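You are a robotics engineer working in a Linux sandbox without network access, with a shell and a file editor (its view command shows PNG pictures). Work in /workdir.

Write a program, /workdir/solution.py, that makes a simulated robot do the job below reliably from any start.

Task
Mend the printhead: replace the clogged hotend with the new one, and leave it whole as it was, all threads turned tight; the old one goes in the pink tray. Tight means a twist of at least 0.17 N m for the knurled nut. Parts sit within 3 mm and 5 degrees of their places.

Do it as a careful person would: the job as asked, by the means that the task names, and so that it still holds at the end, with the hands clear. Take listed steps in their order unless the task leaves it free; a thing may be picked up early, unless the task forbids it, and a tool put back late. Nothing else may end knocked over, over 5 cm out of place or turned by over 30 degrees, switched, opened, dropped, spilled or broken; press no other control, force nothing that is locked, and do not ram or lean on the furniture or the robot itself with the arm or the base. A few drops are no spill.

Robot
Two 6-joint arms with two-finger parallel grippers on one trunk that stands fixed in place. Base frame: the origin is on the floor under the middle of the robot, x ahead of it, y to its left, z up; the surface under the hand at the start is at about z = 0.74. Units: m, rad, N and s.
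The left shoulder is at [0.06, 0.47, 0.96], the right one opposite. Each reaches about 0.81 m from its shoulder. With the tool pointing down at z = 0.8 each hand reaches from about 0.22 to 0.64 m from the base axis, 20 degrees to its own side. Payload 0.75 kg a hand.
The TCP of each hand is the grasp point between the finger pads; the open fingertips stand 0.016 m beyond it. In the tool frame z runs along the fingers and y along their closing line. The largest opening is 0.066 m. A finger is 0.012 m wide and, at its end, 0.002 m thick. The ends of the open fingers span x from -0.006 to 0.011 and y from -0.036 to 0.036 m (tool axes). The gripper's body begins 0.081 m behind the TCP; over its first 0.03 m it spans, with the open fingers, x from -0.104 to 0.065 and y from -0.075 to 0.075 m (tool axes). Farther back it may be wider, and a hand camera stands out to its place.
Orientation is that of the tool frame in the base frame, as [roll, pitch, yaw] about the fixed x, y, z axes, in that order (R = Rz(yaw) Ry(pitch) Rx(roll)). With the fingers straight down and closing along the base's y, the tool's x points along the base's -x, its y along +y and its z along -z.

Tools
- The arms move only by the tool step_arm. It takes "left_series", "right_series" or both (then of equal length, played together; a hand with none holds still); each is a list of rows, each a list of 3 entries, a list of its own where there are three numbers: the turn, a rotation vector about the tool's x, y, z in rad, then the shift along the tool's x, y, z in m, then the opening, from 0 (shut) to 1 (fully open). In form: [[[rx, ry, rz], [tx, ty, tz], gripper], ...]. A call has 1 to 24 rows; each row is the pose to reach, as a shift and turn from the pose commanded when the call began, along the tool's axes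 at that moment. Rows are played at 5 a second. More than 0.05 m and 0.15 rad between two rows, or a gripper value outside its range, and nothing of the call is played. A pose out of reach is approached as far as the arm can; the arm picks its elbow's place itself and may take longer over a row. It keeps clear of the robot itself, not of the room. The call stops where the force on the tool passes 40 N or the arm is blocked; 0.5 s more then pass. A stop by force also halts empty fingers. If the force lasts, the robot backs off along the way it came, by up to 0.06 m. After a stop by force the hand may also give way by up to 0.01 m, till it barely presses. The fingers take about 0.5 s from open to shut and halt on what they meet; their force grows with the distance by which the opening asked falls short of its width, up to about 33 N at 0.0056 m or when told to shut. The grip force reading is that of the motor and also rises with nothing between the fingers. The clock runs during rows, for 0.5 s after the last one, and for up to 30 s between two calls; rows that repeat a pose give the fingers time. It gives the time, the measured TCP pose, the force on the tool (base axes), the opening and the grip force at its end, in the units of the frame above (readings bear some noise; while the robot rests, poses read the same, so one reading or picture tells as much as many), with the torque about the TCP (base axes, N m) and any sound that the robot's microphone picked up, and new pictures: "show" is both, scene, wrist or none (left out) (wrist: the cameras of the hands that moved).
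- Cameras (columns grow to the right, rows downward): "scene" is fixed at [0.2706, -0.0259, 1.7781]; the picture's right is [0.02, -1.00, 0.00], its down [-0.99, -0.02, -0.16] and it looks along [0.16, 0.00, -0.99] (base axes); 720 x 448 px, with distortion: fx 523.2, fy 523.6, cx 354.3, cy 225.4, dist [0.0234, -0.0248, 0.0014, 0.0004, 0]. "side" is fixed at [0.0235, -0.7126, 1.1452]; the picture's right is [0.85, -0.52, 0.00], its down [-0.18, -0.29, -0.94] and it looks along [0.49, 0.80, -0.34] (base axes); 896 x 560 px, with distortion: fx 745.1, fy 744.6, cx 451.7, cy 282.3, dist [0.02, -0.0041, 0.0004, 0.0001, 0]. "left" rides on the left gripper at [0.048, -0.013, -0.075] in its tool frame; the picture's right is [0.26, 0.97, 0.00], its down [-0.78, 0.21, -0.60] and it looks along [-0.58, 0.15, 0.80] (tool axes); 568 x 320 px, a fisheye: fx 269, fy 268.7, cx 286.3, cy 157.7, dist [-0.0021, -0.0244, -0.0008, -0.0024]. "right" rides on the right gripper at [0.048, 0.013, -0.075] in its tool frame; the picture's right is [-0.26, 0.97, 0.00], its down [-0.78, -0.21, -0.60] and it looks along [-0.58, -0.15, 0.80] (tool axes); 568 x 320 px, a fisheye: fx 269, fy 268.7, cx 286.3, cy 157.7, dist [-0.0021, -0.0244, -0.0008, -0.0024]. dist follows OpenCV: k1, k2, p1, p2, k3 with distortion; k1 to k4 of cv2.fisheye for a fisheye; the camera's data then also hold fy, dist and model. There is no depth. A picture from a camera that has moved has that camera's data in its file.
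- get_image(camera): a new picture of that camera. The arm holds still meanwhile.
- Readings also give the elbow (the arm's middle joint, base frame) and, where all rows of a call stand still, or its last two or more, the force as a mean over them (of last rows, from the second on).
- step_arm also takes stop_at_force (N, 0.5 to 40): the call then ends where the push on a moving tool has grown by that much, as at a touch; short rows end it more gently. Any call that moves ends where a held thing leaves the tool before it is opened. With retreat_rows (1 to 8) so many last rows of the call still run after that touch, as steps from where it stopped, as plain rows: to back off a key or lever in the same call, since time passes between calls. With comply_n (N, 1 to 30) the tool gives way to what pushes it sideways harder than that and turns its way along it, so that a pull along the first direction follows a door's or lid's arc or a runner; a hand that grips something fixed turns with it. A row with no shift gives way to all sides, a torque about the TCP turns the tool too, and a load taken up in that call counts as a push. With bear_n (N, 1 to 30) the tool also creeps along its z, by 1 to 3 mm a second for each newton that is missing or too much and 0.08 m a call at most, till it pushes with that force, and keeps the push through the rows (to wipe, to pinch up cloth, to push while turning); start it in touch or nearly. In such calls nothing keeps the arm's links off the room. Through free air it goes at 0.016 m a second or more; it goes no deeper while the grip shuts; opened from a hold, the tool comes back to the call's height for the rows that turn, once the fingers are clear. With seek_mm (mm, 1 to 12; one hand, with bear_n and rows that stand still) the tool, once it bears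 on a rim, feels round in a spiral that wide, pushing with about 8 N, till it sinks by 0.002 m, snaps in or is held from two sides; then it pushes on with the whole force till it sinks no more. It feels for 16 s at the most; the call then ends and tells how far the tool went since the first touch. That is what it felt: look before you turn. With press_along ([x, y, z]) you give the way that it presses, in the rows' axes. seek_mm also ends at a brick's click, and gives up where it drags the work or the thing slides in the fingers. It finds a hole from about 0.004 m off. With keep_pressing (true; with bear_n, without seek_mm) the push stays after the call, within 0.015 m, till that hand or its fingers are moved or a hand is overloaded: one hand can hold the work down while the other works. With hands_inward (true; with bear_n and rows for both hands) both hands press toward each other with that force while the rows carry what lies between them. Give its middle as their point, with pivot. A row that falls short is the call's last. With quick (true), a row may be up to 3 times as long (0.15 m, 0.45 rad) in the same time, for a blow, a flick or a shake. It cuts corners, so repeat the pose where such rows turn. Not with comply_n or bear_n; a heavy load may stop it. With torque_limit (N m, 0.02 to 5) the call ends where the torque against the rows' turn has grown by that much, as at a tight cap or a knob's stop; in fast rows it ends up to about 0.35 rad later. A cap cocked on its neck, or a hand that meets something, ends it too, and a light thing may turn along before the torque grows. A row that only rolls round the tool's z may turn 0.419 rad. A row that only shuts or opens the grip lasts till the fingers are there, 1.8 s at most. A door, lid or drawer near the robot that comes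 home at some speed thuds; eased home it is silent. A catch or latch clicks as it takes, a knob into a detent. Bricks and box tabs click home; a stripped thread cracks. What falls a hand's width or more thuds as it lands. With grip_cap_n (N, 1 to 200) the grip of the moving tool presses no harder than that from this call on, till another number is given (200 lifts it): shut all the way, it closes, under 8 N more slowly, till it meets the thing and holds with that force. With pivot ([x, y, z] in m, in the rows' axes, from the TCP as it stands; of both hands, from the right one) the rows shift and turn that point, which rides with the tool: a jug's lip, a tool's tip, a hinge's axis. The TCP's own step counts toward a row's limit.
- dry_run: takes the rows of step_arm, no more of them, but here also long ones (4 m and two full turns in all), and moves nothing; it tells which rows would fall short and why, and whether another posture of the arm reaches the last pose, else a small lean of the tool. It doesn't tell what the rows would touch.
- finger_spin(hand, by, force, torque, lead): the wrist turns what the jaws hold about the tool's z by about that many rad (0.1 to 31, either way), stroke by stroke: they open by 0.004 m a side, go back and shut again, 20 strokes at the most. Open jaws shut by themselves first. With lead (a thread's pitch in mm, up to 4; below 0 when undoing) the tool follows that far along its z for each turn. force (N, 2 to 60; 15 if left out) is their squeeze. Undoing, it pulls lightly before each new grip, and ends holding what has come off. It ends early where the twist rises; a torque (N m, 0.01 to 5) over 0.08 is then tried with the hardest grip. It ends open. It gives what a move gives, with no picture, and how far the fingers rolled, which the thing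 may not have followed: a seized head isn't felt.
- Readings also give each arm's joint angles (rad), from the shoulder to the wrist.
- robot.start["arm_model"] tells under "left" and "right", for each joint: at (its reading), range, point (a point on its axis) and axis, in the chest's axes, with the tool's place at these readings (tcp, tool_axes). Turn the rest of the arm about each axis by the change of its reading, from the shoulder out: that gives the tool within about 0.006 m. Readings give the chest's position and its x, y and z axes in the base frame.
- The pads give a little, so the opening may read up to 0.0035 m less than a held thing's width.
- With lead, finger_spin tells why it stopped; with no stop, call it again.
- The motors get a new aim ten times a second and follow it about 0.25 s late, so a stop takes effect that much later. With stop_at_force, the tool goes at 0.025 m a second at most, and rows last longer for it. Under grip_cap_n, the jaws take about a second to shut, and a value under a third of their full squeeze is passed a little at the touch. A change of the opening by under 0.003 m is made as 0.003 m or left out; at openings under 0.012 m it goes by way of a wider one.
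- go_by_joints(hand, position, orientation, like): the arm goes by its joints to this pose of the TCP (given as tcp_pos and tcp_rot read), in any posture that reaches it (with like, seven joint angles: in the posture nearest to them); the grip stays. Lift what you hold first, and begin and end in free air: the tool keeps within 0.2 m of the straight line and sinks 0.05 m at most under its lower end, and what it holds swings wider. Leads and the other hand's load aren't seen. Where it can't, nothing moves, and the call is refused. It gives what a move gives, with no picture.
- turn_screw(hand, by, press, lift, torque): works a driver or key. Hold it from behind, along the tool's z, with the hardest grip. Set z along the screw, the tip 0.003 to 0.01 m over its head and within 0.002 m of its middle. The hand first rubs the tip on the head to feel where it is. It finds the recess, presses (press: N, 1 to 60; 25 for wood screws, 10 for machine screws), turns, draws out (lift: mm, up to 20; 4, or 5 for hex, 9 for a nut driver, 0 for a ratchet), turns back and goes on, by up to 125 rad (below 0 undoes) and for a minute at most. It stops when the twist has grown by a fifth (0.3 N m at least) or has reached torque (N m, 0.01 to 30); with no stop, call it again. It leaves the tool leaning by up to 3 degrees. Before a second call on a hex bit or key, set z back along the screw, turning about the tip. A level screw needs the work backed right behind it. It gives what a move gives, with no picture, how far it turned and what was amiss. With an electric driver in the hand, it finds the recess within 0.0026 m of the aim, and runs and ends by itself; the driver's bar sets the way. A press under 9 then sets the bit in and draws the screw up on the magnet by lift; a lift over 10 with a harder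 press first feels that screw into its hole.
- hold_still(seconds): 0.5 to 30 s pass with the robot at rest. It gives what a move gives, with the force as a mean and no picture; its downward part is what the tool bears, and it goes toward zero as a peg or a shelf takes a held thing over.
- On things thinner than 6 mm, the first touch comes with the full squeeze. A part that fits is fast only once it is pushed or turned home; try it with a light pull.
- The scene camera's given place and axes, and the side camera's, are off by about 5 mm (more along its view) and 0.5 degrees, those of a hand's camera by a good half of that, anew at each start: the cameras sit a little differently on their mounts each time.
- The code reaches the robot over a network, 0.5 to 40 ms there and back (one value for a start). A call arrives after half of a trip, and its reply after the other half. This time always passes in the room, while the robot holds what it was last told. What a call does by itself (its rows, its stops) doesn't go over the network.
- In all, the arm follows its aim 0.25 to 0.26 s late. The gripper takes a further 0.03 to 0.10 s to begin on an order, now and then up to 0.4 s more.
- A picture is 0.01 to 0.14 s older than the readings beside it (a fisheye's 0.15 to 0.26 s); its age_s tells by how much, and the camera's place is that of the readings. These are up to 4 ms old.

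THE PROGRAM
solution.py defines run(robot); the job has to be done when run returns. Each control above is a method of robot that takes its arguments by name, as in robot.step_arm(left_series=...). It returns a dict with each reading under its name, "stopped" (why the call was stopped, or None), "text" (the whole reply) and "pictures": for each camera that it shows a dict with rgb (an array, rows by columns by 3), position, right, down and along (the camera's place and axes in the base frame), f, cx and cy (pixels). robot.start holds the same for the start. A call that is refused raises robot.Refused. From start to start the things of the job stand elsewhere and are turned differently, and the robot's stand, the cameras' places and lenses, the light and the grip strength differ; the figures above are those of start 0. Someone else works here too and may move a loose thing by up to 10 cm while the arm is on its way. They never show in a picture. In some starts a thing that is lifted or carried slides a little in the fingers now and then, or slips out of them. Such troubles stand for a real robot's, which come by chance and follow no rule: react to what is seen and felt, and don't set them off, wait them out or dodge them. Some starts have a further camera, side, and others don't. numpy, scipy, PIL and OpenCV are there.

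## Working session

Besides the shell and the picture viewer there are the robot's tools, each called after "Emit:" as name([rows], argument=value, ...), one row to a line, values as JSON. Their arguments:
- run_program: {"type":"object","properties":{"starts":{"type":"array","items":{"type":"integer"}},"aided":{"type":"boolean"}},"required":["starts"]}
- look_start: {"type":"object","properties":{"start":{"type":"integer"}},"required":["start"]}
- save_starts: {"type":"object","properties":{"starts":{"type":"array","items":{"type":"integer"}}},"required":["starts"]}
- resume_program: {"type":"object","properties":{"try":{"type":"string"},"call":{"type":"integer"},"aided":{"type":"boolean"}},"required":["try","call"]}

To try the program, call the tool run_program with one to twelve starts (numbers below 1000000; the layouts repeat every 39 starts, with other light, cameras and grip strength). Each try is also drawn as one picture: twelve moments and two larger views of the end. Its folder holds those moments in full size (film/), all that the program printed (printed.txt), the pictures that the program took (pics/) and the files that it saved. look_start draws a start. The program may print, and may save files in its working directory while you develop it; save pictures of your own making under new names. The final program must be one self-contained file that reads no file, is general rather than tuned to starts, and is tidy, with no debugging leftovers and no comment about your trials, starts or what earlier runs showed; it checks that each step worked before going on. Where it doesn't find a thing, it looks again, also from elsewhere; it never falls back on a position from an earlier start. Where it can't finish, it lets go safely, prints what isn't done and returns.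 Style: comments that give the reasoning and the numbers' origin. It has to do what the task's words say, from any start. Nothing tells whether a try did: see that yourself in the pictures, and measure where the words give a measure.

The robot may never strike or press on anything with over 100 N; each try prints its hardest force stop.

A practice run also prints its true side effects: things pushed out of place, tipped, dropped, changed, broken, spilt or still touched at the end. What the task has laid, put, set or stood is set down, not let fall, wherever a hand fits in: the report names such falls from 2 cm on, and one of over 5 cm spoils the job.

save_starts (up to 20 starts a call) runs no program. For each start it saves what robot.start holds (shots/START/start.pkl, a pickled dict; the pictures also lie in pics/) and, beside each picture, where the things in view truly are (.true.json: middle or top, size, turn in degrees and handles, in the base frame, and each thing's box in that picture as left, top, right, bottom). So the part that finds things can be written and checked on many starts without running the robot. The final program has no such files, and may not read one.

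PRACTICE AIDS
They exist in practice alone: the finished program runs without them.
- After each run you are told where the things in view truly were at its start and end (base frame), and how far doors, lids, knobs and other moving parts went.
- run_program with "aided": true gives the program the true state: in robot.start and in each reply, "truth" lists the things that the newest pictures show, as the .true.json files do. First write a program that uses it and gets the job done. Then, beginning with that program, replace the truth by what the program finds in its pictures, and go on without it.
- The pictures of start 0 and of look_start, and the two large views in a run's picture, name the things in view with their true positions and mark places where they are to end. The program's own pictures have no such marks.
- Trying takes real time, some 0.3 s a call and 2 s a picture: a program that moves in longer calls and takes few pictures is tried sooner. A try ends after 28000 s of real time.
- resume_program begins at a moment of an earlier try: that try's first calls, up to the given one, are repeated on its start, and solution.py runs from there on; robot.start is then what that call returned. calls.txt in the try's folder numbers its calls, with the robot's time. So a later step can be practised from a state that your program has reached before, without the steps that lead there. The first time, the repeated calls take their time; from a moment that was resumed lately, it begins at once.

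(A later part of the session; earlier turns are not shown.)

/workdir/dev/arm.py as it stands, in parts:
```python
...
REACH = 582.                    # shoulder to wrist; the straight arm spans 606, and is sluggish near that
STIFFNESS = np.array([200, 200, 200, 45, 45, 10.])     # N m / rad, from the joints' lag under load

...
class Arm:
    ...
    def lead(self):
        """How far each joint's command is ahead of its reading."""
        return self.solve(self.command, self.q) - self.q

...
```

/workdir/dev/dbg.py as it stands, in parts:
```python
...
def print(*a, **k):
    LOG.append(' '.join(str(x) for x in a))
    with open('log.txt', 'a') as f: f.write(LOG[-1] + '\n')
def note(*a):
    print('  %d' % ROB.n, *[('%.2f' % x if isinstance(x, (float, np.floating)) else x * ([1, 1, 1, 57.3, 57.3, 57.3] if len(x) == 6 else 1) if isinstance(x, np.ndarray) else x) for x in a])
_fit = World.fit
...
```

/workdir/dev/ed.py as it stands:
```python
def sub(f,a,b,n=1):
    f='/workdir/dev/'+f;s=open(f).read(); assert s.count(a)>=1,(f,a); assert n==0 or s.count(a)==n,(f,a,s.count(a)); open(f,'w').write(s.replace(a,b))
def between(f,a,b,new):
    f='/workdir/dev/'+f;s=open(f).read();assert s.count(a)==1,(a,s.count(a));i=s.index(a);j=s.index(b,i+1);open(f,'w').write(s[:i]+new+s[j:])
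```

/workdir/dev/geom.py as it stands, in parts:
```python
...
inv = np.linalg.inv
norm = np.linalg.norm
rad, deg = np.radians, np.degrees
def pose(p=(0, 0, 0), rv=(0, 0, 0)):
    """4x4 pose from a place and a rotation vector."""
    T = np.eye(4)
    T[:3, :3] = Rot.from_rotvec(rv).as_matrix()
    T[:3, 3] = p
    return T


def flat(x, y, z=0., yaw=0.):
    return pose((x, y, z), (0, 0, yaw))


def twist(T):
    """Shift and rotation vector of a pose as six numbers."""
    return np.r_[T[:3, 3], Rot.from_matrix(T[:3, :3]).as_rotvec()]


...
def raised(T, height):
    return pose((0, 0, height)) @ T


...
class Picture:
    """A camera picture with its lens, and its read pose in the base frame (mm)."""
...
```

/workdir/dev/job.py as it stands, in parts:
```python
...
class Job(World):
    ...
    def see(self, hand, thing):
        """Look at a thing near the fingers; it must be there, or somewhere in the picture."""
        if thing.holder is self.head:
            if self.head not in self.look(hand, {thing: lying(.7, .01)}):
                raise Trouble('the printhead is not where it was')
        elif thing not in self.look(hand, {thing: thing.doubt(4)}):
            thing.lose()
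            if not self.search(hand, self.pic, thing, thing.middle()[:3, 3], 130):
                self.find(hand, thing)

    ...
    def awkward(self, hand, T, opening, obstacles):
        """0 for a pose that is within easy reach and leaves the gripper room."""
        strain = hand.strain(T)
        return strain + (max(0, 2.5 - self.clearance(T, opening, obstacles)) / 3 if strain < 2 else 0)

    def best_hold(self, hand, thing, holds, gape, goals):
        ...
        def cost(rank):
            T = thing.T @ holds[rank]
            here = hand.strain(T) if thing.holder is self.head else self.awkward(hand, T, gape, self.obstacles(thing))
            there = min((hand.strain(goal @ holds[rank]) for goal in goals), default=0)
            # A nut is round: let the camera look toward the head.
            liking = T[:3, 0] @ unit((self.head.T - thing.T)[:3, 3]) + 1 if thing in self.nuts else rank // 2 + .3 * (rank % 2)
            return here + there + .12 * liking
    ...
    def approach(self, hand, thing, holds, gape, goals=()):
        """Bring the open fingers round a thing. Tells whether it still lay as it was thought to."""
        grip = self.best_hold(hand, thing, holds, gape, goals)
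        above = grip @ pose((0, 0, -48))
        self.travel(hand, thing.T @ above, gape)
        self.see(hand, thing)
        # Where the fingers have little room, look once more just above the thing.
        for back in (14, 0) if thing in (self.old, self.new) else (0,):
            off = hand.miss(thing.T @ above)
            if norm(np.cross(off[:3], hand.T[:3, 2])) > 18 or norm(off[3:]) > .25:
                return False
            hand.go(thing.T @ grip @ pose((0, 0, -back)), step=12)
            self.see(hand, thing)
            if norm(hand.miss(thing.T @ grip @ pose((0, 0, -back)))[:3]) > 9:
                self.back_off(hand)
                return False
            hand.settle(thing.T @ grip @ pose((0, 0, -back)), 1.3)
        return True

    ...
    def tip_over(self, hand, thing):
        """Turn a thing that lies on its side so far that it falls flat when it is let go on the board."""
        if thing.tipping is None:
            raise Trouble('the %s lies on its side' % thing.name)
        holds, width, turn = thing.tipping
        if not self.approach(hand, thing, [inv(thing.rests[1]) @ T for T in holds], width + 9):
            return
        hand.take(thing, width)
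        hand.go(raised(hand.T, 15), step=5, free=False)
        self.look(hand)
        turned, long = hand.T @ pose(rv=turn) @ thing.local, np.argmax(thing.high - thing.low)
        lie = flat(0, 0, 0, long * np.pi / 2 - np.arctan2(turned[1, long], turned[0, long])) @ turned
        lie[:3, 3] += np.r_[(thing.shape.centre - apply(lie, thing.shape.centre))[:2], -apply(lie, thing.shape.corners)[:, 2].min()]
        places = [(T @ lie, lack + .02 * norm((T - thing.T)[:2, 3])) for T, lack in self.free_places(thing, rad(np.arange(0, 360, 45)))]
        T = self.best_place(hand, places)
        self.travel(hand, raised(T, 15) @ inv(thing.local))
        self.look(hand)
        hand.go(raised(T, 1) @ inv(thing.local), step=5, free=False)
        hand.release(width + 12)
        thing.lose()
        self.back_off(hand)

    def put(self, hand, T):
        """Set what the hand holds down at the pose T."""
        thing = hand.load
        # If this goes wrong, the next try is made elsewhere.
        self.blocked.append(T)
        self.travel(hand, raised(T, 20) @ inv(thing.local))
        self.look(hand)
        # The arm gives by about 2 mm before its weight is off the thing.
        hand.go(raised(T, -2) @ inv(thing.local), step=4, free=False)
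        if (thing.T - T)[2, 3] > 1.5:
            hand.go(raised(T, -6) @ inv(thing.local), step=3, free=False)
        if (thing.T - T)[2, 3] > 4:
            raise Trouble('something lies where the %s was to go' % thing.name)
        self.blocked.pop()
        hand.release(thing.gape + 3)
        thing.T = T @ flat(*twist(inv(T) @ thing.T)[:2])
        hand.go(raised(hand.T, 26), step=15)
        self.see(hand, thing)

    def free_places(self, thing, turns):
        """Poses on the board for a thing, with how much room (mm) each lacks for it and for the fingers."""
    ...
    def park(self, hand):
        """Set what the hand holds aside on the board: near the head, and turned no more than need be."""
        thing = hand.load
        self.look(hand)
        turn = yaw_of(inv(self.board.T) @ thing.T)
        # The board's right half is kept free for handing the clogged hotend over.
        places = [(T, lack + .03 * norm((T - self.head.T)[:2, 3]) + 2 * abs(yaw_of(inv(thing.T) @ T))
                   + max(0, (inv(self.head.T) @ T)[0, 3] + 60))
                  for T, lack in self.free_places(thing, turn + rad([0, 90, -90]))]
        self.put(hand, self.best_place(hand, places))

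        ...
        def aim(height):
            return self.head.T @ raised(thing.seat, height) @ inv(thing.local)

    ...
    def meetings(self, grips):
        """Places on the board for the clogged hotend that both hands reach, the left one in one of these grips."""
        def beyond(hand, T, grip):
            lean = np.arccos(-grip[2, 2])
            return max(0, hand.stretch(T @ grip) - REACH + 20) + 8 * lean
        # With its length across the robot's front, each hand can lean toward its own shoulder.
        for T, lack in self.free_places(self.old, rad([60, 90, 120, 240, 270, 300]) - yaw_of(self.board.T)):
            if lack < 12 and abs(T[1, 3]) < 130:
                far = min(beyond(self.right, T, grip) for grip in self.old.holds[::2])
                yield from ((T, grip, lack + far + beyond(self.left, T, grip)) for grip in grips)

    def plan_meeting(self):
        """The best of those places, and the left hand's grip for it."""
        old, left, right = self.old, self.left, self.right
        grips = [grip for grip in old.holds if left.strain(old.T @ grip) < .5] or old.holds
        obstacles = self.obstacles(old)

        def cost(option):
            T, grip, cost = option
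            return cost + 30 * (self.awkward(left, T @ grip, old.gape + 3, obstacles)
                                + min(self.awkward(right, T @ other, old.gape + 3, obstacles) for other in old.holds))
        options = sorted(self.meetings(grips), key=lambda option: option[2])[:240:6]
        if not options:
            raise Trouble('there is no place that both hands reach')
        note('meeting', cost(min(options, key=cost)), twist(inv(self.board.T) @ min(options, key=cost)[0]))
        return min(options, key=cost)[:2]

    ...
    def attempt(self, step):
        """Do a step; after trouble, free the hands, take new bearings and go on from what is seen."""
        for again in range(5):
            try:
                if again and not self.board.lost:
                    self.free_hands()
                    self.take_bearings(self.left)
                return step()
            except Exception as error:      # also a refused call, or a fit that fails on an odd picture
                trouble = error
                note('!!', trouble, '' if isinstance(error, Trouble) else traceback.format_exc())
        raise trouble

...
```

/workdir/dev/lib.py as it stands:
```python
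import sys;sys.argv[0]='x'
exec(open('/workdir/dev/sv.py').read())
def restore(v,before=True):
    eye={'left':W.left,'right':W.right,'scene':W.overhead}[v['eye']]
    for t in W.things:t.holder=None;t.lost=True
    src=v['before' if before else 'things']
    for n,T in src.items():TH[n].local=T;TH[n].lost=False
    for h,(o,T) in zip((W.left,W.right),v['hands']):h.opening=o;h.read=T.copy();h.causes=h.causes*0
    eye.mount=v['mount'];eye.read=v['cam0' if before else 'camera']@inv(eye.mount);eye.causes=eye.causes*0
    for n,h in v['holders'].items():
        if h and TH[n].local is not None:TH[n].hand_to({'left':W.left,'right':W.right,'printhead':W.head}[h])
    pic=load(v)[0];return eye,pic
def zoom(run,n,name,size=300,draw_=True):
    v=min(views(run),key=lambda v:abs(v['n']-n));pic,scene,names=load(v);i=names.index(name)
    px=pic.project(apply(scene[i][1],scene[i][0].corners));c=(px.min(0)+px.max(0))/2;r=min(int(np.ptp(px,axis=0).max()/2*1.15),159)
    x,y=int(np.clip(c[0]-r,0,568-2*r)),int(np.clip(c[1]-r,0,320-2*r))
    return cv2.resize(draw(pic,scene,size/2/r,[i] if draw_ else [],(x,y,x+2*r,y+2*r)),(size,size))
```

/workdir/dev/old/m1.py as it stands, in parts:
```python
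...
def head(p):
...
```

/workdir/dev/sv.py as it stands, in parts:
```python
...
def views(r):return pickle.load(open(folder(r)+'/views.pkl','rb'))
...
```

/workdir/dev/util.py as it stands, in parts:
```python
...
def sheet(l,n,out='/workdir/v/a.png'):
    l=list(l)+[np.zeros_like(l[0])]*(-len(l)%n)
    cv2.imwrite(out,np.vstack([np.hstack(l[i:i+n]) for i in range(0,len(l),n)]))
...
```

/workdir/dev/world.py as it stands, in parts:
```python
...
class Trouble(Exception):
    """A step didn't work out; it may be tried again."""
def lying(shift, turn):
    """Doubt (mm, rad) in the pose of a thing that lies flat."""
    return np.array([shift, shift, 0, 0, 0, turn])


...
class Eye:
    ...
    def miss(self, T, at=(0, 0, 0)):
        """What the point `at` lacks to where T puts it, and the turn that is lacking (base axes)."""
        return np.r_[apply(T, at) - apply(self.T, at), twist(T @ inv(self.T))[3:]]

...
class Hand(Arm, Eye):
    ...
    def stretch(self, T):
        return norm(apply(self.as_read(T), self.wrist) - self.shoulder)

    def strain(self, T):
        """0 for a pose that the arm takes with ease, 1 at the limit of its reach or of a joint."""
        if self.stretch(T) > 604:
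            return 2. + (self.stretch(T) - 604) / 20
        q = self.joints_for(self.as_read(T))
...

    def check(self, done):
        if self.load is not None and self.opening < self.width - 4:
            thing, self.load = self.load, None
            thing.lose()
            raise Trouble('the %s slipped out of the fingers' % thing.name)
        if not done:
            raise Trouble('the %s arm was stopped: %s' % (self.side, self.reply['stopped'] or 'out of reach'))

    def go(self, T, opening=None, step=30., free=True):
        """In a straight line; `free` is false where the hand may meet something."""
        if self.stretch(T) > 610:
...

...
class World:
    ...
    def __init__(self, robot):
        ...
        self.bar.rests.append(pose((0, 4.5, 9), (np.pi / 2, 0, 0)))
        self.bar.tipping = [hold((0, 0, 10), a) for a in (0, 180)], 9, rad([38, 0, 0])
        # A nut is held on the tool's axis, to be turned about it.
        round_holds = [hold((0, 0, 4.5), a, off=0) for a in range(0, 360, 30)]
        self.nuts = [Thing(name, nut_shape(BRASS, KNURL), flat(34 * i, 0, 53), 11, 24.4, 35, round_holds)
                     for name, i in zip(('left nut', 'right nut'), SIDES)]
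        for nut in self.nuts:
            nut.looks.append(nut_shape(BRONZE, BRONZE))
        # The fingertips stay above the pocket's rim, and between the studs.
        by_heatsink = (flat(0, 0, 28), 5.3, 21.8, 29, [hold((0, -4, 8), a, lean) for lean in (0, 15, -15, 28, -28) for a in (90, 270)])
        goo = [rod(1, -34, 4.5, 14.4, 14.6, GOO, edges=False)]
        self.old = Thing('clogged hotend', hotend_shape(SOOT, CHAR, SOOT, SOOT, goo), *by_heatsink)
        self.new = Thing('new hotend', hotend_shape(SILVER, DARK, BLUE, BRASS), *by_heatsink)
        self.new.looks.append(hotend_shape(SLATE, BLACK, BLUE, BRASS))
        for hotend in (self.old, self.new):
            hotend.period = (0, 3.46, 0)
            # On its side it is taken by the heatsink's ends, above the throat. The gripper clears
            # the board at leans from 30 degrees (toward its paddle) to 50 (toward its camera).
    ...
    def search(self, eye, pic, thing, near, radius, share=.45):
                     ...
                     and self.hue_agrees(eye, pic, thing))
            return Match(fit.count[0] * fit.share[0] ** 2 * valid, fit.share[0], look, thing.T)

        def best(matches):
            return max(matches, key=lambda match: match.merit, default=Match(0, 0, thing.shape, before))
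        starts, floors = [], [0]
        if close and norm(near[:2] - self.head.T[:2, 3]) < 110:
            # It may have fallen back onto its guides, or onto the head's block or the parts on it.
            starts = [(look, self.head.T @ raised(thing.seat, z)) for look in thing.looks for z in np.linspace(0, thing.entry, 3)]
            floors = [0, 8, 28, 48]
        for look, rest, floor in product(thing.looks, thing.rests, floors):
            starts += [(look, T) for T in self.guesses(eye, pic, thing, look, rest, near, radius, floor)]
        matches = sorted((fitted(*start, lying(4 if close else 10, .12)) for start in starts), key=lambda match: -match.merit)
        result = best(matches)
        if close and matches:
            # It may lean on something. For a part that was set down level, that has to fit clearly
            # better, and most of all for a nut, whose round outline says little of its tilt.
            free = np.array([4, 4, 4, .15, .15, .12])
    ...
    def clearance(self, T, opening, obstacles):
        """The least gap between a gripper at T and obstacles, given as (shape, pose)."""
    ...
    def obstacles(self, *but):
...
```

View /workdir/v/a.png

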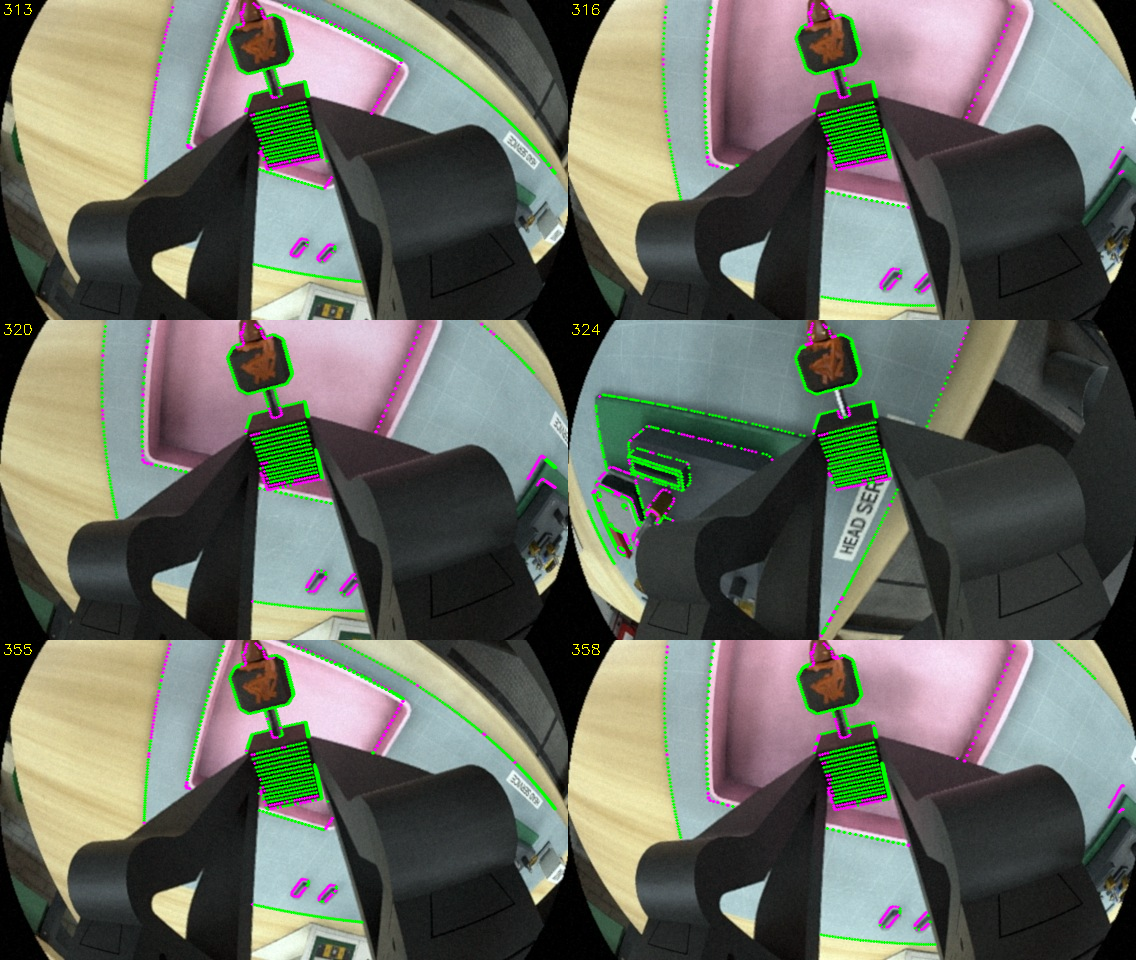

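```bash
cd /workdir; python3 - <<'E'
exec(open('/workdir/dev/ed.py').read())
sub('job.py','''        if thing.holder is self.head:
            if self.head not in self.look(hand, {thing: lying(.7, .01)}):
''','''        if thing.holder is self.head:
            if self.head not in self.look(hand):
''')
sub('world.py','''by_heatsink = (flat(0, 0, 28), 5.3, 21.8, 29,''','''by_heatsink = (flat(0, 0, 28), 5.3, 21.8, 32,''')
sub('world.py','''        # The fingertips stay above the pocket's rim, and between the studs.
''','''        # The fingertips stay above the pocket's rim, and the open fingers just fit between the studs.
''')
sub('world.py','''            starts = [(look, self.head.T @ raised(thing.seat, z)) for look in thing.looks for z in np.linspace(0, thing.entry, 3)]
''','''            starts = [(look, self.head.T @ raised(thing.seat, z) @ rest)
                      for look, rest, z in product(thing.looks, thing.rests, np.linspace(0, thing.entry, 3))]
''')
sub('world.py','''    def check(self, done):''','''    def effort(self, T):
        """The strain, and a little for a nearly straight arm, which comes to rest up to 1 cm off its aim."""
        return self.strain(T) + max(0., self.stretch(T) - EASY_REACH) / 120

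    def check(self, done):''')
sub('arm.py','''STIFFNESS =''','''EASY_REACH = 550.               # up to here it stops within some 3 mm of its aim
STIFFNESS =''')
sub('job.py','''        strain = hand.strain(T)
        return strain + (max(0, 2.5 - self.clearance(T, opening, obstacles)) / 3 if strain < 2 else 0)''','''        effort = hand.effort(T)
        return effort + (max(0, 2.5 - self.clearance(T, opening, obstacles)) / 3 if effort < 2 else 0)''')
sub('job.py','''            here = hand.strain(T) if''','''            here = hand.effort(T) if''')
sub('job.py','''            there = min((hand.strain(goal @ holds[rank])''','''            there = min((hand.effort(goal @ holds[rank])''')
sub('job.py','''        for back in (14, 0) if thing in (self.old, self.new) else (0,):''','''        for back in (17, 0) if thing in (self.old, self.new) else (0,):''')
sub('job.py','''            if norm(hand.miss(thing.T @ grip @ pose((0, 0, -back)))[:3]) > 9:
''','''            miss = hand.miss(thing.T @ grip @ pose((0, 0, -back)))
            # A finger that has landed on the thing would drag it over if it crept sideways.
            if norm(miss[:3]) > 11 or norm(miss[:2]) > 8 or miss[2] < -6:
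''')
sub('job.py','''        places = [(T @ lie, lack + .02 * norm((T - thing.T)[:2, 3])) for T, lack in self.free_places(thing, rad(np.arange(0, 360, 45)))]
''','''        places = [(T @ lie, lack + .02 * norm((T - thing.T)[:2, 3]) + max(0, hand.stretch(T @ thing.holds[0]) - EASY_REACH))
                  for T, lack in self.free_places(thing, rad(np.arange(0, 360, 45)))]
''')
sub('job.py','''                   + max(0, (inv(self.head.T) @ T)[0, 3] + 60))''','''                   + (hand is self.left) * max(0, (inv(self.head.T) @ T)[0, 3] + 60))''')
sub('job.py','''                yield from ((T, grip, lack + far + beyond(self.left, T, grip)) for grip in grips)''','''                yield from ((T, grip, lack + far + beyond(self.left, T, grip) + cost) for grip, cost in grips)''')
sub('job.py','''        """Places on the board for the clogged hotend that both hands reach, the left one in one of these grips."""''','''        """Places on the board for the clogged hotend that both hands reach; `grips` are the left one's, with costs."""''')
sub('job.py','''        grips = [grip for grip in old.holds if left.strain(old.T @ grip) < .5] or old.holds
''','''        grips = [(grip, 60 * left.effort(old.T @ grip)) for grip in old.holds]
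''')
sub('job.py','for again in range(5):','for again in range(8):')
sub('job.py','''        hand.go(raised(T, -2) @ inv(thing.local), step=4, free=False)
''','''        note('over', twist(inv(T) @ thing.T), hand.force, deg(hand.play), deg(hand.sag))
        hand.go(raised(T, -2) @ inv(thing.local), step=4, free=False)
        note('down', twist(inv(T) @ thing.T), hand.force, deg(hand.lead()))
''')
sub('job.py','''        if (thing.T - T)[2, 3] > 4:
''','''        note('down', twist(inv(T) @ thing.T), hand.force, deg(hand.lead()))
        if (thing.T - T)[2, 3] > 4:
''')
sub('dbg.py',"x * ([1, 1, 1, 57.3, 57.3, 57.3] if len(x) == 6 else 1)","x * ([1, 1, 1, 57.3, 57.3, 57.3] if len(x) == 6 and np.abs(x[3:]).max() < 3.2 and not (x is a[-1] and a[0] in ('down', 'over')) and not (x is a[-2] and a[0] == 'over') else 1)")
E
grep -n "awkward(" dev/job.py; dev/build "RESUME=(35,31,7); LAST=7"; cat dev/ksim.py | head -60
```

```text
174:    def awkward(self, hand, T, opening, obstacles):
183:            here = hand.effort(T) if thing.holder is self.head else self.awkward(hand, T, gape, self.obstacles(thing))
306:            cost += 30 * self.awkward(hand, T @ grip, thing.gape + 3, obstacles)
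359:            if self.awkward(hand, aim(home), thing.gape, self.obstacles(*self.parts, self.new)) > 1.5:
692:            return cost + 30 * (self.awkward(left, T @ grip, old.gape + 3, obstacles)
693:                                + min(self.awkward(right, T @ other, old.gape + 3, obstacles) for other in old.holds))
# kinematic check of all planned moves, with perfect perception: ksim.py "layouts" parity [verbose]
import sys;args=sys.argv[1:];sys.argv[0]='x'
exec(open('/workdir/dev/t3.py').read())
V=len(args)>2;OUT=[];k6=np.array([1,1,1,57.3,57.3,57.3]);np.set_printoptions(precision=0)
def note(*a):
    if a[0] in ('place','meeting','stance','!!') and (V or a[0]=='!!' or (a[-1] if a[0]=='stance' else a[-2])>(1 if a[0]=='stance' else 22)):
        OUT.append(' '.join('%.1f'%x if isinstance(x,float) else str(x*k6) if isinstance(x,np.ndarray) else str(x) for x in a))
WORST={}
def worst(key,v,bad):
    if v<bad and v<WORST.get((STEP,key),1e9):WORST[STEP,key]=v
def play_rows(s,rows,**k):
    global CALLS;CALLS+=1;c=s.command
    for x in rows:
        T=c@untwist(x);q=s.solve(T,s.q);worst(s.side+' miss',-norm(twist(inv(T)@s.forward(q)[0])*loose(1,200)),-1)
        worst(s.side+' jump',-deg(np.abs(q-s.q)[:5].max()),-16);s.q=q;s.read=T
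        room=np.minimum(q-s.limits[:,0],s.limits[:,1]-q);worst(s.side+' limit%d'%room.argmin(),deg(room.min()),6)
        worst(s.side+' stretch',600-s.stretch(T),0)
        if norm(x[:5])>1e-6:
            o=JOB.right if s is JOB.left else JOB.left;op=round(s.opening if s.load or not s.grip else s.grip*WIDEST)
            for t in JOB.placed():
                if t.holder is s or norm((t.T-T)[:2,3])>t.shape.radius+170 or T[2,3]>960:continue
                if t is not s.load and t is not TARGET[0]:worst('%s hits %s'%(s.side,t.name),JOB.clearance(T,op,[(t.shape,t.T)]),0)
                if s.load and s.load.holder is s and t is not JOB.board and norm(JOB.off_seat(s.load)[:2])>3:worst('load hits '+t.name,t.shape.distance(apply(inv(t.T)@s.load.T,s.load.shape.points[::5])).min(),2)
            if norm((o.T-T)[:3,3])<350:worst('hands',JOB.clearance(T,op,[(finger_shape(round(o.opening)),o.T),(GRIPPER_BODY,o.T)]),6)
    s.command=T.copy();s.effect=s.effect_at(s.q);s.reply=dict(stopped=None,text='');s.torque=-.4*bool(JOB.tight);s.force=np.array([0,0,40.])
    if not s.load:s.opening=max(s.grip*WIDEST,0)
    return 'torque_limit' not in k
Arm.play_rows=play_rows;TARGET=[None]
def push(s,force,at):s.sounds+=['heard: snap'];return True
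Arm.push=push
def take(s,thing,width,fixed=False):
    s.grip=0;s.opening=s.width=width;s.load=thing
    if not fixed:thing.hand_to(s)
Hand.take=take
_ap=Job.approach
def ap(s,hand,thing,*a):TARGET[0]=thing;return _ap(s,hand,thing,*a)
Job.approach=ap
Job.look=lambda s,hand,doubts=():s.placed()
def search(s,eye,pic,thing,near,radius,share=0):
    thing.lost=False
    if tilt_of(thing.T)>.5 and tilt_of(thing.T)<1.3:thing.T=flat(*thing.T[:2,3],BOARD_TOP,yaw_of(thing.T))
    return True
Job.search=search;Job.pic=None
_t=Job.tighten
def tg(s,f):s.tight=1;r=_t(s,f);s.tight=0;return r
Job.tighten=tg;Job.tight=0;Hand.find_mount=lambda s,p:None
for n in list(eval(args[0]))[int(args[1])::2]:
    ROB=Fake(n);JOB=W=Job(ROB);H=truehead(n);WORST.clear();OUT.clear();CALLS=0;t0=time.time()
    for h in (W.left,W.right):h.sag=h.sag*0;h.play=h.play*0;h.follow=(lambda f:lambda path,opening=None,free=True,**k:f(path,opening,False,**k))(h.follow)
    for t,T in ((W.board,H),(W.head,H),(W.tray,H@flat(270,-80))):t.T=T;t.lost=False
    t=[t for t in truth(n) if t['name']=='new hotend'][0];W.new.lost=False
    W.new.T=flat(*np.array(t['centre'])*1e3,rad(t['yaw']))@pose(rv=(0,np.pi/2,0) if n==0 else (rad(t['tilt']),0,0) if n!=20 else (0,rad(27),0))@pose(-W.new.shape.centre)
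    W.first_place=W.work_place=H;STEP=0;W.rest(W.left);W.rest(W.right)
    for STEP,(what,step) in list(enumerate(W.steps()))[1:]:
        try:step()
        except Trouble as e:OUT.append('TROUBLE %d %s'%(STEP,e));break
    print(n,'calls',CALLS,'%.0fs'%(time.time()-t0),'|',' ; '.join(OUT),'|',' ; '.join('%d %s %.0f'%(*k,v) for k,v in WORST.items()),flush=True)
```

Emit:
resume_program(try="035_start31", call=275, aided=true)

```text
start 31: the program ran to its end; ended at 496 s after 46 calls; force stops 0; side effects: none; picture: runs/036_start31/film.png
truly, at the start (base frame, m): printhead middle [0.401, -0.009, 0.781], turned -89.0 degrees; new hotend middle [0.407, 0.178, 0.762], turned 47.0 degrees; fan duct middle [0.353, -0.01, 0.801], turned -89.0 degrees; head cover middle [0.396, -0.009, 0.802], turned -89.0 degrees; clogged hotend middle [0.378, -0.01, 0.785], turned -89.0 degrees; pink tray top [0.321, -0.281, 0.753], turned -89.0 degrees; print head kit board middle [0.396, -0.009, 0.748], turned -89.0 degrees; scrap tray middle [0.321, -0.281, 0.759], turned -89.0 degrees; print head leaflet middle [0.721, 0.048, 0.873], turned -104.0 degrees
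truly, at the end (base frame, m): printhead middle [0.374, 0.032, 0.781], turned -89.0 degrees; new hotend middle [0.407, 0.178, 0.762], turned 46.0 degrees; clamp bar middle [0.484, 0.104, 0.753], turned -88.0 degrees; fan duct middle [0.429, 0.282, 0.757], turned -89.0 degrees; knurled nut middle [0.333, 0.15, 0.756], turned -104.0 degrees; knurled nut middle [0.48, 0.212, 0.756], turned -94.0 degrees; head cover middle [0.311, 0.266, 0.773], turned -89.0 degrees; clogged hotend middle [0.324, -0.281, 0.761], turned -58.0 degrees; pink tray top [0.322, -0.28, 0.753], turned -89.0 degrees; scrap tray middle [0.322, -0.28, 0.759], turned -89.0 degrees
== finished call 321 t 496 cpu 13 |  | troubles 0
```

```bash
cd /workdir; grep -v " l \| r " runs/036_start31/log.txt | cut -c1-200
```

```text
  275 mount left 0.83 [-0.2 -2.1 -4.6]
  275 mount right 0.91 [-0.3  0.3  1.7]
== 7 call 275 t 0 cpu 1: lay the clogged hotend in the tray
  275 meeting 14.89 [ 89.3 -64.6   0.   -0.   -0.  -31. ]
  283 settle 2 [ 1.1 -0.8 -0.2 -0.2  0.4 -0. ] [-0.3  0.3 -1.5  0.4 -0.1  0.3]
  286 settle 1 [ 0.8 -1.   0.  -0.1 -0.2  0.3] [-0.3  0.6 -0.5  0.3 -0.1  0.4]
  293 over [ 1.6  3.2 22.2  0.8 -0.5  0.2] [-1.   1.   4.1] [0.1 0.8 0.2 0.1 0.2 0.1] [-0.1 -0.9  0.9  0.  -0.7 -0.1]
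  294 down [-1.2  0.5  0.7  0.3 -0.  -0.4] [-2.5  4.7  7. ] [-0.   0.5  0.3  0.  -0.4  0.4]
  294 down [-1.2  0.5  0.7  0.3 -0.  -0.4] [-2.5  4.7  7. ] [-0.   0.5  0.3  0.  -0.4  0.4]
  311 place clogged hotend 0.12 [262.5 -61.8   4.    0.   -0.   30. ]
  314 over [-1.4  1.  18.3  0.3 -0.2 -0.3] [-0.1 -0.3  3.7] [0.1 0.6 0.3 0.4 0.2 0.3] [ 0.2 -0.2  0.2 -0.1 -0.1  0.4]
  315 down [-3.   1.9  4.4  0.6  0.3 -0.2] [-2.8 -1.4 23.2] [-0.2  1.5  0.5 -0.2 -0.7  0. ]
  316 down [-2.6  3.8  3.5  1.1  0.3  0.2] [-9.1 -3.4 27.4] [-0.2  2.   0.4 -0.8 -0.7  0.5]
   truth new hotend [-145.4   40.5   13. ] 135/9; clamp bar [-70.1 116.2   4. ] 1/0; fan duct [-249.    64.4    8. ] 0/0; head cover [-235.1  -53.9   24. ] 0/0; clogged hotend [312.1 -50.5  12. ] 31/0
== finished call 321 t 496 cpu 13
```

```bash
cd /workdir; cat > /tmp/c.py <<'E'
exec(open('/workdir/dev/lib.py').read())
np.set_printoptions(precision=1)
for r in [(35,31),(35,392),(35,1)]:
    V=[v for v in views(r) if v['eye']!='scene']
    for e in ('left','right'):
        U=[v for v in V if v['eye']==e]
        X=np.array([twist(inv(v['read'])@Picture({**v['pic'],'rgb':np.zeros((4,4,3),np.uint8)}).read)[:3] for v in U]);X-=np.median(X,0)
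        print(r,e,'creep',np.percentile(norm(X,axis=1),[50,90,100]),'age',np.percentile([v['pic'].get('age_s',0) for v in U],[0,50,100])*1000)
# picture correction of tool z against last vertical move
for r in [(35,31),(35,392),(35,1),(35,394),(35,399)]:
  for e in ('left','right'):
    V=[v for v in views(r) if v['eye']==e];o=[]
    for a,b in zip(V,V[1:]):
        d=(b['read']-a['read'])[:3,3];c=((b['camera']@inv(b['mount']))-(b['cam0']@inv(b['mount'])))[:3,3]
        if b['n']-a['n']<=3 and abs(d[2])>15:o.append((d[2],c[2]))
    o=np.array(o).reshape(-1,2);print(r,e,'down',o[o[:,0]<0,1].round(1)[:14],'up',o[o[:,0]>0,1].round(1)[:8])
E
python3 /tmp/c.py
```

```text
(35, 31) left creep [0.4 0.9 3.9] age [183. 198. 215.]
(35, 31) right creep [0.4 0.7 0.9] age [219. 235. 252.]
(35, 392) left creep [0.5 0.7 3.8] age [187. 201. 220.]
(35, 392) right creep [0.1 0.2 0.3] age [220. 221. 225.]
(35, 1) left creep [ 0.4  0.6 10.3] age [176. 192. 209.]
(35, 1) right creep [0.4 0.5 0.5] age [215. 234. 244.]
(35, 31) left down [ 1.5  0.  -0.2  1.  -0.   0.9  0.8  0.7  0.3  0.2 -0.1 -0.4  0.5 -1. ] up [-1.2 -0.6 -0.6 -1.3 -0.2]
(35, 31) right down [-1.4  0.3  0.2 -2.1  0.1 -0.5 -1.5] up []
(35, 392) left down [ 0.6  0.8  0.7  0.1  0.8  0.8 -0.1 -0.1  0.   1.9  0.   0.8  0.2  0.6] up [-1.8  0.7  0.5]
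(35, 392) right down [0.9 1.7] up []
(35, 1) left down [-0.6  0.3  0.2  0.6  0.4  0.1 -0.3  0.1 -1.8 -0.4  0.1  0.1 -0.6  0.2] up [-0.3  0.2 -0.7 -0.2  0.5]
(35, 1) right down [-0.9 -0.4] up []
(35, 394) left down [-1.1  0.3 -0.4  0.2  0.7  0.5  0.2 -0.5 -0.3  1.  -0.5 -0.1 -0.8  0.8] up [ 0.  -0.1  0.5 -0.6]
(35, 394) right down [ 2.9 -0.6 -1.   0.4] up []
(35, 399) left down [ 0.5 -0.5  0.3  0.7  0.3  0.1  1.9  1.9 -0.2 -0.  -2.4 -0.5  0.5 -0.2] up [-0.9  0.3 -0.3 -0.3 -1.9 -0.6]
(35, 399) right down [ 0.7 -0.1 -0.7 -0.7 -0.6  1.1] up [0.7]
```

```bash
cd /workdir; python3 - <<'E'
exec(open('/workdir/dev/ed.py').read())
between('job.py','''        # The arm gives by about 2 mm before its weight is off the thing.''','''        self.blocked.pop()''','''        # The arm gives by about 2 mm before its weight is off the thing.
        hand.go(raised(T, -2) @ inv(thing.local), step=4, free=False)
        if (thing.T - T)[2, 3] > 1.5:
            hand.go(raised(T, -5) @ inv(thing.local), step=3, free=False)
        note('down', twist(inv(T) @ thing.T), hand.force, deg(hand.lead()))
        # The height is known to about 5 mm, and the flattest part is 9 mm thick.
        if (thing.T - T)[2, 3] > 7:
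            raise Trouble('something lies where the %s was to go' % thing.name)
''')
sub('job.py',"self.obstacles(*self.parts, self.new)) > 1.5:","self.obstacles(*self.parts, self.new)) > 1.9:")
E
dev/build; timeout 570 dev/par ksim.py "range(39)" | cut -c1-260
```

```text
0 calls 299 17s |  | 2 right hits printhead -4 ; 4 left hits left nut -4 ; 4 left hits printhead -1 ; 7 load hits tray -2 ; 12 left hits right nut -1
2 calls 268 15s |  | 2 right hits printhead -4 ; 7 load hits tray -2
4 calls 270 15s |  | 2 right hits printhead -4 ; 7 load hits tray -2
6 calls 264 15s |  | 2 right hits printhead -4 ; 7 load hits tray -2
8 calls 266 15s |  | 2 right hits printhead -4 ; 7 load hits tray -2
10 calls 266 15s |  | 2 right hits printhead -4 ; 7 load hits tray -2
12 calls 266 15s |  | 2 right hits printhead -4 ; 7 load hits tray -2
14 calls 265 13s |  | 2 right hits printhead -4 ; 7 load hits tray -2
16 calls 268 12s | stance (-30, 52, -45) 1.3 | 2 right hits printhead -4 ; 7 load hits tray -2
18 calls 267 16s |  | 2 right hits printhead -4 ; 7 load hits tray -2
20 calls 290 17s |  | 2 right hits printhead -4 ; 4 left hits left nut -4 ; 7 load hits tray -2 ; 12 left hits right nut -1
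22 calls 269 16s |  | 2 right hits printhead -4 ; 7 load hits tray -2
24 calls 269 13s | stance (-30, 52, -45) 1.3 | 2 right hits printhead -4 ; 7 load hits tray -2
26 calls 266 16s |  | 2 right hits printhead -4 ; 7 load hits tray -2
28 calls 266 15s |  | 2 right hits printhead -4 ; 7 load hits tray -2
30 calls 283 17s |  | 2 right hits printhead -4 ; 4 left hits left nut -2 ; 4 left hits printhead -1 ; 7 load hits tray -2 ; 12 left hits right nut -0
32 calls 268 17s |  | 2 right hits printhead -4 ; 7 load hits tray -2
34 calls 266 17s |  | 2 right hits printhead -4 ; 7 load hits tray -2
36 calls 282 17s |  | 2 right hits printhead -4 ; 4 left hits left nut -4 ; 7 load hits tray -2
38 calls 266 15s |  | 2 right hits printhead -4 ; 7 load hits tray -2
1 calls 269 11s | stance (-60, 60, 0) 1.4 ; meeting 69.5 [ 93. -97.   0.   0.   0. -44.] | 2 right hits printhead -4 ; 7 load hits tray -2
3 calls 266 16s |  | 2 right hits printhead -4 ; 7 load hits tray -2
5 calls 267 15s |  | 2 right hits printhead -4 ; 7 load hits tray -2
7 calls 268 16s |  | 2 right hits printhead -4 ; 7 load hits tray -2
9 calls 263 14s |  | 2 right hits printhead -4 ; 7 load hits tray -2
11 calls 266 15s |  | 2 right hits printhead -4 ; 7 load hits tray -2
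13 calls 266 14s |  | 2 right hits printhead -4 ; 7 load hits tray -2
15 calls 266 15s |  | 2 right hits printhead -4 ; 7 load hits tray -2
17 calls 267 13s |  | 2 right hits printhead -4 ; 7 load hits tray -2
19 calls 285 16s |  | 2 right hits printhead -4 ; 4 left hits left nut -3 ; 4 left hits printhead -1 ; 7 load hits tray -2 ; 12 left hits right nut -4
21 calls 283 16s |  | 2 right hits printhead -4 ; 4 left hits left nut -4 ; 7 load hits tray -2 ; 12 left hits right nut -2
23 calls 267 15s |  | 2 right hits printhead -4 ; 7 load hits tray -2
25 calls 283 16s |  | 2 right hits printhead -4 ; 4 left hits left nut -3 ; 7 load hits tray -2 ; 12 left hits right nut -4
27 calls 267 17s |  | 2 right hits printhead -4 ; 7 load hits tray -2
29 calls 265 16s |  | 2 right hits printhead -4 ; 7 load hits tray -2
31 calls 281 16s |  | 2 right hits printhead -4 ; 4 left hits left nut -4 ; 7 load hits tray -2 ; 12 left hits right nut -5
33 calls 267 17s |  | 2 right hits printhead -4 ; 7 load hits tray -2
35 calls 268 15s |  | 2 right hits printhead -4 ; 7 load hits tray -2
37 calls 271 13s | stance (-30, 52, -45) 1.5 | 2 right limit1 4 ; 2 right hits printhead -4 ; 7 load hits tray -2
```

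```bash
cd /workdir; awk '$1>=322 && $1<=345' runs/035_start311/log.txt | cut -c1-220; echo; awk '$1>=186 && $1<=230' runs/035_start399/log.txt | cut -c1-200
```

```text
    326 l tray 0.49/71 [ 2.  -1.1 -0.  -0.  -0.  -0.4] new 0.50/147 cov 0.88/608 duct 0.78/169 nR 0.91/187 [-0.5  1.7  0.   0.   0.  -0. ] bar 0.83/272 old 0.69/142 nL 0.80/168 [-1.6  1.4  0.   0.   0.  -7.7] brd 0.82/12
    328 l new 0.49/83 cov 0.79/242 nR 0.95/72 [-0.2  2.1  0.  -0.   0.   0. ] bar 0.76/26 nL 0.61/128 brd 0.84/21 head 0.61/406 | cam 1.2 0.3 w 0.65 m 504
    333 l tray 0.70/160 [ 1.7 -0.1  0.   0.  -0.   0.1] new 0.52/14 cov 0.51/38 duct 0.86/218 [ 1.2  1.8  0.   0.   0.  -0.3] bar 0.89/187 nL 0.29/58 [-0.8  1.2 -0.  -0.4 -1.1 -0.1] brd 0.85/173 head 0.75/781 [-0.6 -1.6 
    333 l tray 0.71/164 [ 1.5 -0.1  0.   0.   0.   0.1] new 0.52/14 cov 0.49/35 duct 0.85/217 [ 1.2  1.7  0.  -0.  -0.  -0.3] bar 0.87/183 nL 0.39/80 [-0.6  1.   2.7 -5.4 -4.  -0.9] brd 0.86/174 head 0.75/780 [-0.6 -1.8 
    333 l tray 0.72/166 [ 1.5 -0.1 -0.  -0.  -0.   0.1] new 0.52/14 cov 0.47/34 duct 0.85/215 [ 1.1  1.7  0.   0.  -0.  -0.3] bar 0.88/184 nL 0.40/82 [-0.6  1.   2.7 -5.3 -4.1 -0.9] brd 0.86/174 head 0.75/783 [-0.7 -1.8 
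  333 !! the left nut or its seat is not seen well enough 
    335 l tray 0.76/170 new 0.76/124 cov 0.53/31 duct 0.93/213 [ 1.3  1.7  0.   0.   0.  -0.2] bar 0.90/177 nL 0.33/65 [-0.7  1.1 -0.2 -0.4 -1.3 -0.3] brd 0.84/184 head 0.82/913 | cam 0.6 0.1 w 0.78 m 925
    335 l tray 0.75/169 [ 1.5  0.1 -0.   0.  -0.   0.4] new 0.75/130 cov 0.53/31 duct 0.91/210 [ 1.3  1.2  0.   0.   0.  -0.2] bar 0.89/169 nL 0.47/93 [-0.7  1.1  4.5 -5.6 -3.1 -1.2] brd 0.88/190 head 0.82/905 | cam 1.0 
    335 l tray 0.75/169 [ 1.7  0.1 -0.  -0.   0.   0.4] new 0.75/127 cov 0.53/31 duct 0.92/211 [ 1.2  1.2  0.   0.   0.  -0.2] bar 0.93/173 nL 0.48/97 [-0.7  1.   3.8 -5.4 -3.4 -1.1] brd 0.88/192 head 0.83/906 | cam 1.6 
  335 place left nut 3.65 [-120.    10.     0.    -0.    -0.    -0.5]
    338 l new 0.84/78 cov 0.89/458 duct 0.68/120 nR 0.94/195 [-0.2  2.1  0.   0.   0.   0. ] bar 0.91/165 nL 0.75/151 [-0.9 -0.6 -0.9 -0.1 -1.1 -0.1] brd 0.85/35 head 0.54/335 | cam 1.4 0.6 w 0.75 m 910
    342 l new 0.54/112 cov 0.90/466 duct 0.55/61 nR 0.85/176 [0.1 2.3 0.  0.  0.  0. ] bar 0.90/187 nL 0.63/129 [-0.9  0.7  0.   0.   0.  -2.9] brd 0.76/38 head 0.53/412 | cam 1.6 0.2 w 0.68 m 808
    345 l tray 0.42/13 new 0.74/256 cov 0.77/707 nL 1.00/223 bar 0.67/174 brd 0.90/407 head 0.80/1177 | cam 1.8 0.4 w 0.79 m 961

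  191 regrip [-0.9  0.8 -3.3 -0.3  0.4 -0. ]
  195 settle 3 [ 1.3  0.5  2.3 -0.   0.   0.1] [-2.7  1.9 -4.5  0.2  0.9 -0.1]
  198 !! the right nut slipped out of the fingers 
    201 l tray 0.65/35 [-1.7 -0.2  0.  -0.   0.   0.1] cov 0.93/840 duct 0.90/518 bar 0.56/144 old 0.66/199 brd 0.90/423 head 0.83/1250 [ 2.9 -3.3  0.  -0.   0.   0.3] | cam 2.2 0.7 w 0.83 m 946
    203 l tray 0.43/22 cov 0.86/258 duct 0.94/166 [ 1.7  0.9  0.   0.   0.  -0.5] bar 0.71/182 old 0.58/196 brd 0.80/246 head 0.76/1173 | cam 0.9 0.4 w 0.75 m 894
  203 found right nut 0.83 0 [37.   0.9 58.5 -0.  -0.   0.3]
  203 seat right nut [-1.4 -1.5  5.5  0.  -0.   0.3]
    205 l new 0.47/303 [-0.7  1.8  0.  -0.  -0.  -0.2] cov 0.70/73 [ 1.2  0.1  0.  -0.   0.  -0.9] duct 0.86/513 nL 0.90/245 bar 0.73/186 old 0.74/193 nR 0.70/169 brd 0.81/266 head 0.75/952 [-1.7 -1.3
    207 l new 0.46/184 cov 0.53/53 [ 2.2  0.3  0.   0.  -0.  -0.5] duct 0.86/479 nL 0.94/222 bar 0.91/212 old 0.64/134 nR 0.54/139 brd 0.77/207 head 0.74/761 | cam 2.0 0.2 w 0.72 m 1120
    210 l tray 0.87/209 [-3.5 -4.3 -0.  -0.  -0.   0.1] cov 0.32/25 [-0.2  3.3  0.  -0.   0.  -0. ] duct 0.82/172 bar 0.53/75 old 0.68/159 nR 0.75/192 brd 0.98/96 head 0.74/716 | cam 1.8 0.3 w 0.73 m 
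  210 nut [34.3  0.7 57.4] head [ 6.3  0.6 -0.   0.  -0.  -0.3]
  210 seat right nut [0.3 0.7 4.4 0.  0.  0. ]
  210 regrip [ 0.3  0.4  0.2  0.1  0.1 -0. ]
  213 loosen 4 0.03 0.49 [-7.9  7.4  6.7]
    220 l tray 0.76/185 [-3.2 -3.3 -0.   0.   0.   0.2] cov 0.29/23 [-0.7  3.2  0.   0.   0.  -0.3] duct 0.86/188 bar 0.63/94 old 0.62/142 nR 0.75/192 brd 0.97/99 head 0.71/694 | cam 0.1 0.1 w 0.71 m 
  220 nut [34.2  0.5 57.8] head [ 6.   0.7 -0.   0.  -0.  -0.2]
  220 seat right nut [ 0.2  0.5  4.8  0.   0.  -0. ]
  220 regrip [ 0.7 -0.8 -0.4 -0.1 -0.1 -0. ]
    228 l tray 0.89/208 [-3.7 -4.  -0.  -0.  -0.   0.1] cov 0.33/26 [-0.6  3.1  0.  -0.   0.  -0.1] duct 0.85/212 bar 0.59/88 old 0.66/152 nR 0.80/205 brd 0.98/102 head 0.71/693 | cam 0.2 0.2 w 0.73 m
  228 nut [34.2  0.5 58.5] head [ 5.8  0.5 -0.   0.  -0.  -0.4]
  228 seat right nut [ 0.2  0.5  5.5  0.   0.  -0. ]
  228 regrip [ 1.5 -1.7  0.3 -0.2 -0.2 -0. ]
  229 settle 1 [ 1.5 -1.7  0.3 -0.2 -0.2 -0. ] [-0.   0.2 -0.6  0.2  0.2  0.1]
```

```bash
cd /workdir; cat > /tmp/z.py <<'E'
exec(open('/workdir/dev/lib.py').read())
ims=[]
V=views((35,311));print([(v['n'],v['holders'].get('left nut')) for v in V if 320<v['n']<380])
for n in (326,333,338,345):ims.append(zoom((35,311),n,'left nut',300,False))
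for v in [v for v in V if v['n']>346 and v['holders'].get('left nut')=='left'][:2]:ims.append(zoom((35,311),v['n'],'left nut',300,False))
for n in (326,333,338,345):ims.append(zoom((35,311),n,'left nut',300))
sheet(ims,6)
E
python3 /tmp/z.py; awk '$1>=346 && $1<=385' runs/035_start311/log.txt | grep -o "^ *[0-9]* \|nL [0-9./]*\|insert.*" | tr '\n' ' '
```

```text
[(321, None), (326, None), (328, None), (333, 'left'), (335, 'left'), (338, 'left'), (342, None), (345, None), (348, None), (350, None), (355, 'left'), (357, 'left'), (365, 'left'), (370, 'printhead')]
    348  nL 0.70/147     350  nL 0.81/171     355  nL 0.33/65     355  nL 0.55/140     357  nL 0.60/152   363    364  insert [-0.7  0.2  6.8 -0.2  0.1  0.2]     365  nL 0.70/175   365  inserted [-0.5 -0.2  6.7 -0.6 -0.6 -0.1]     370  nL 0.60/152   370    370    370    371    378    379  
```

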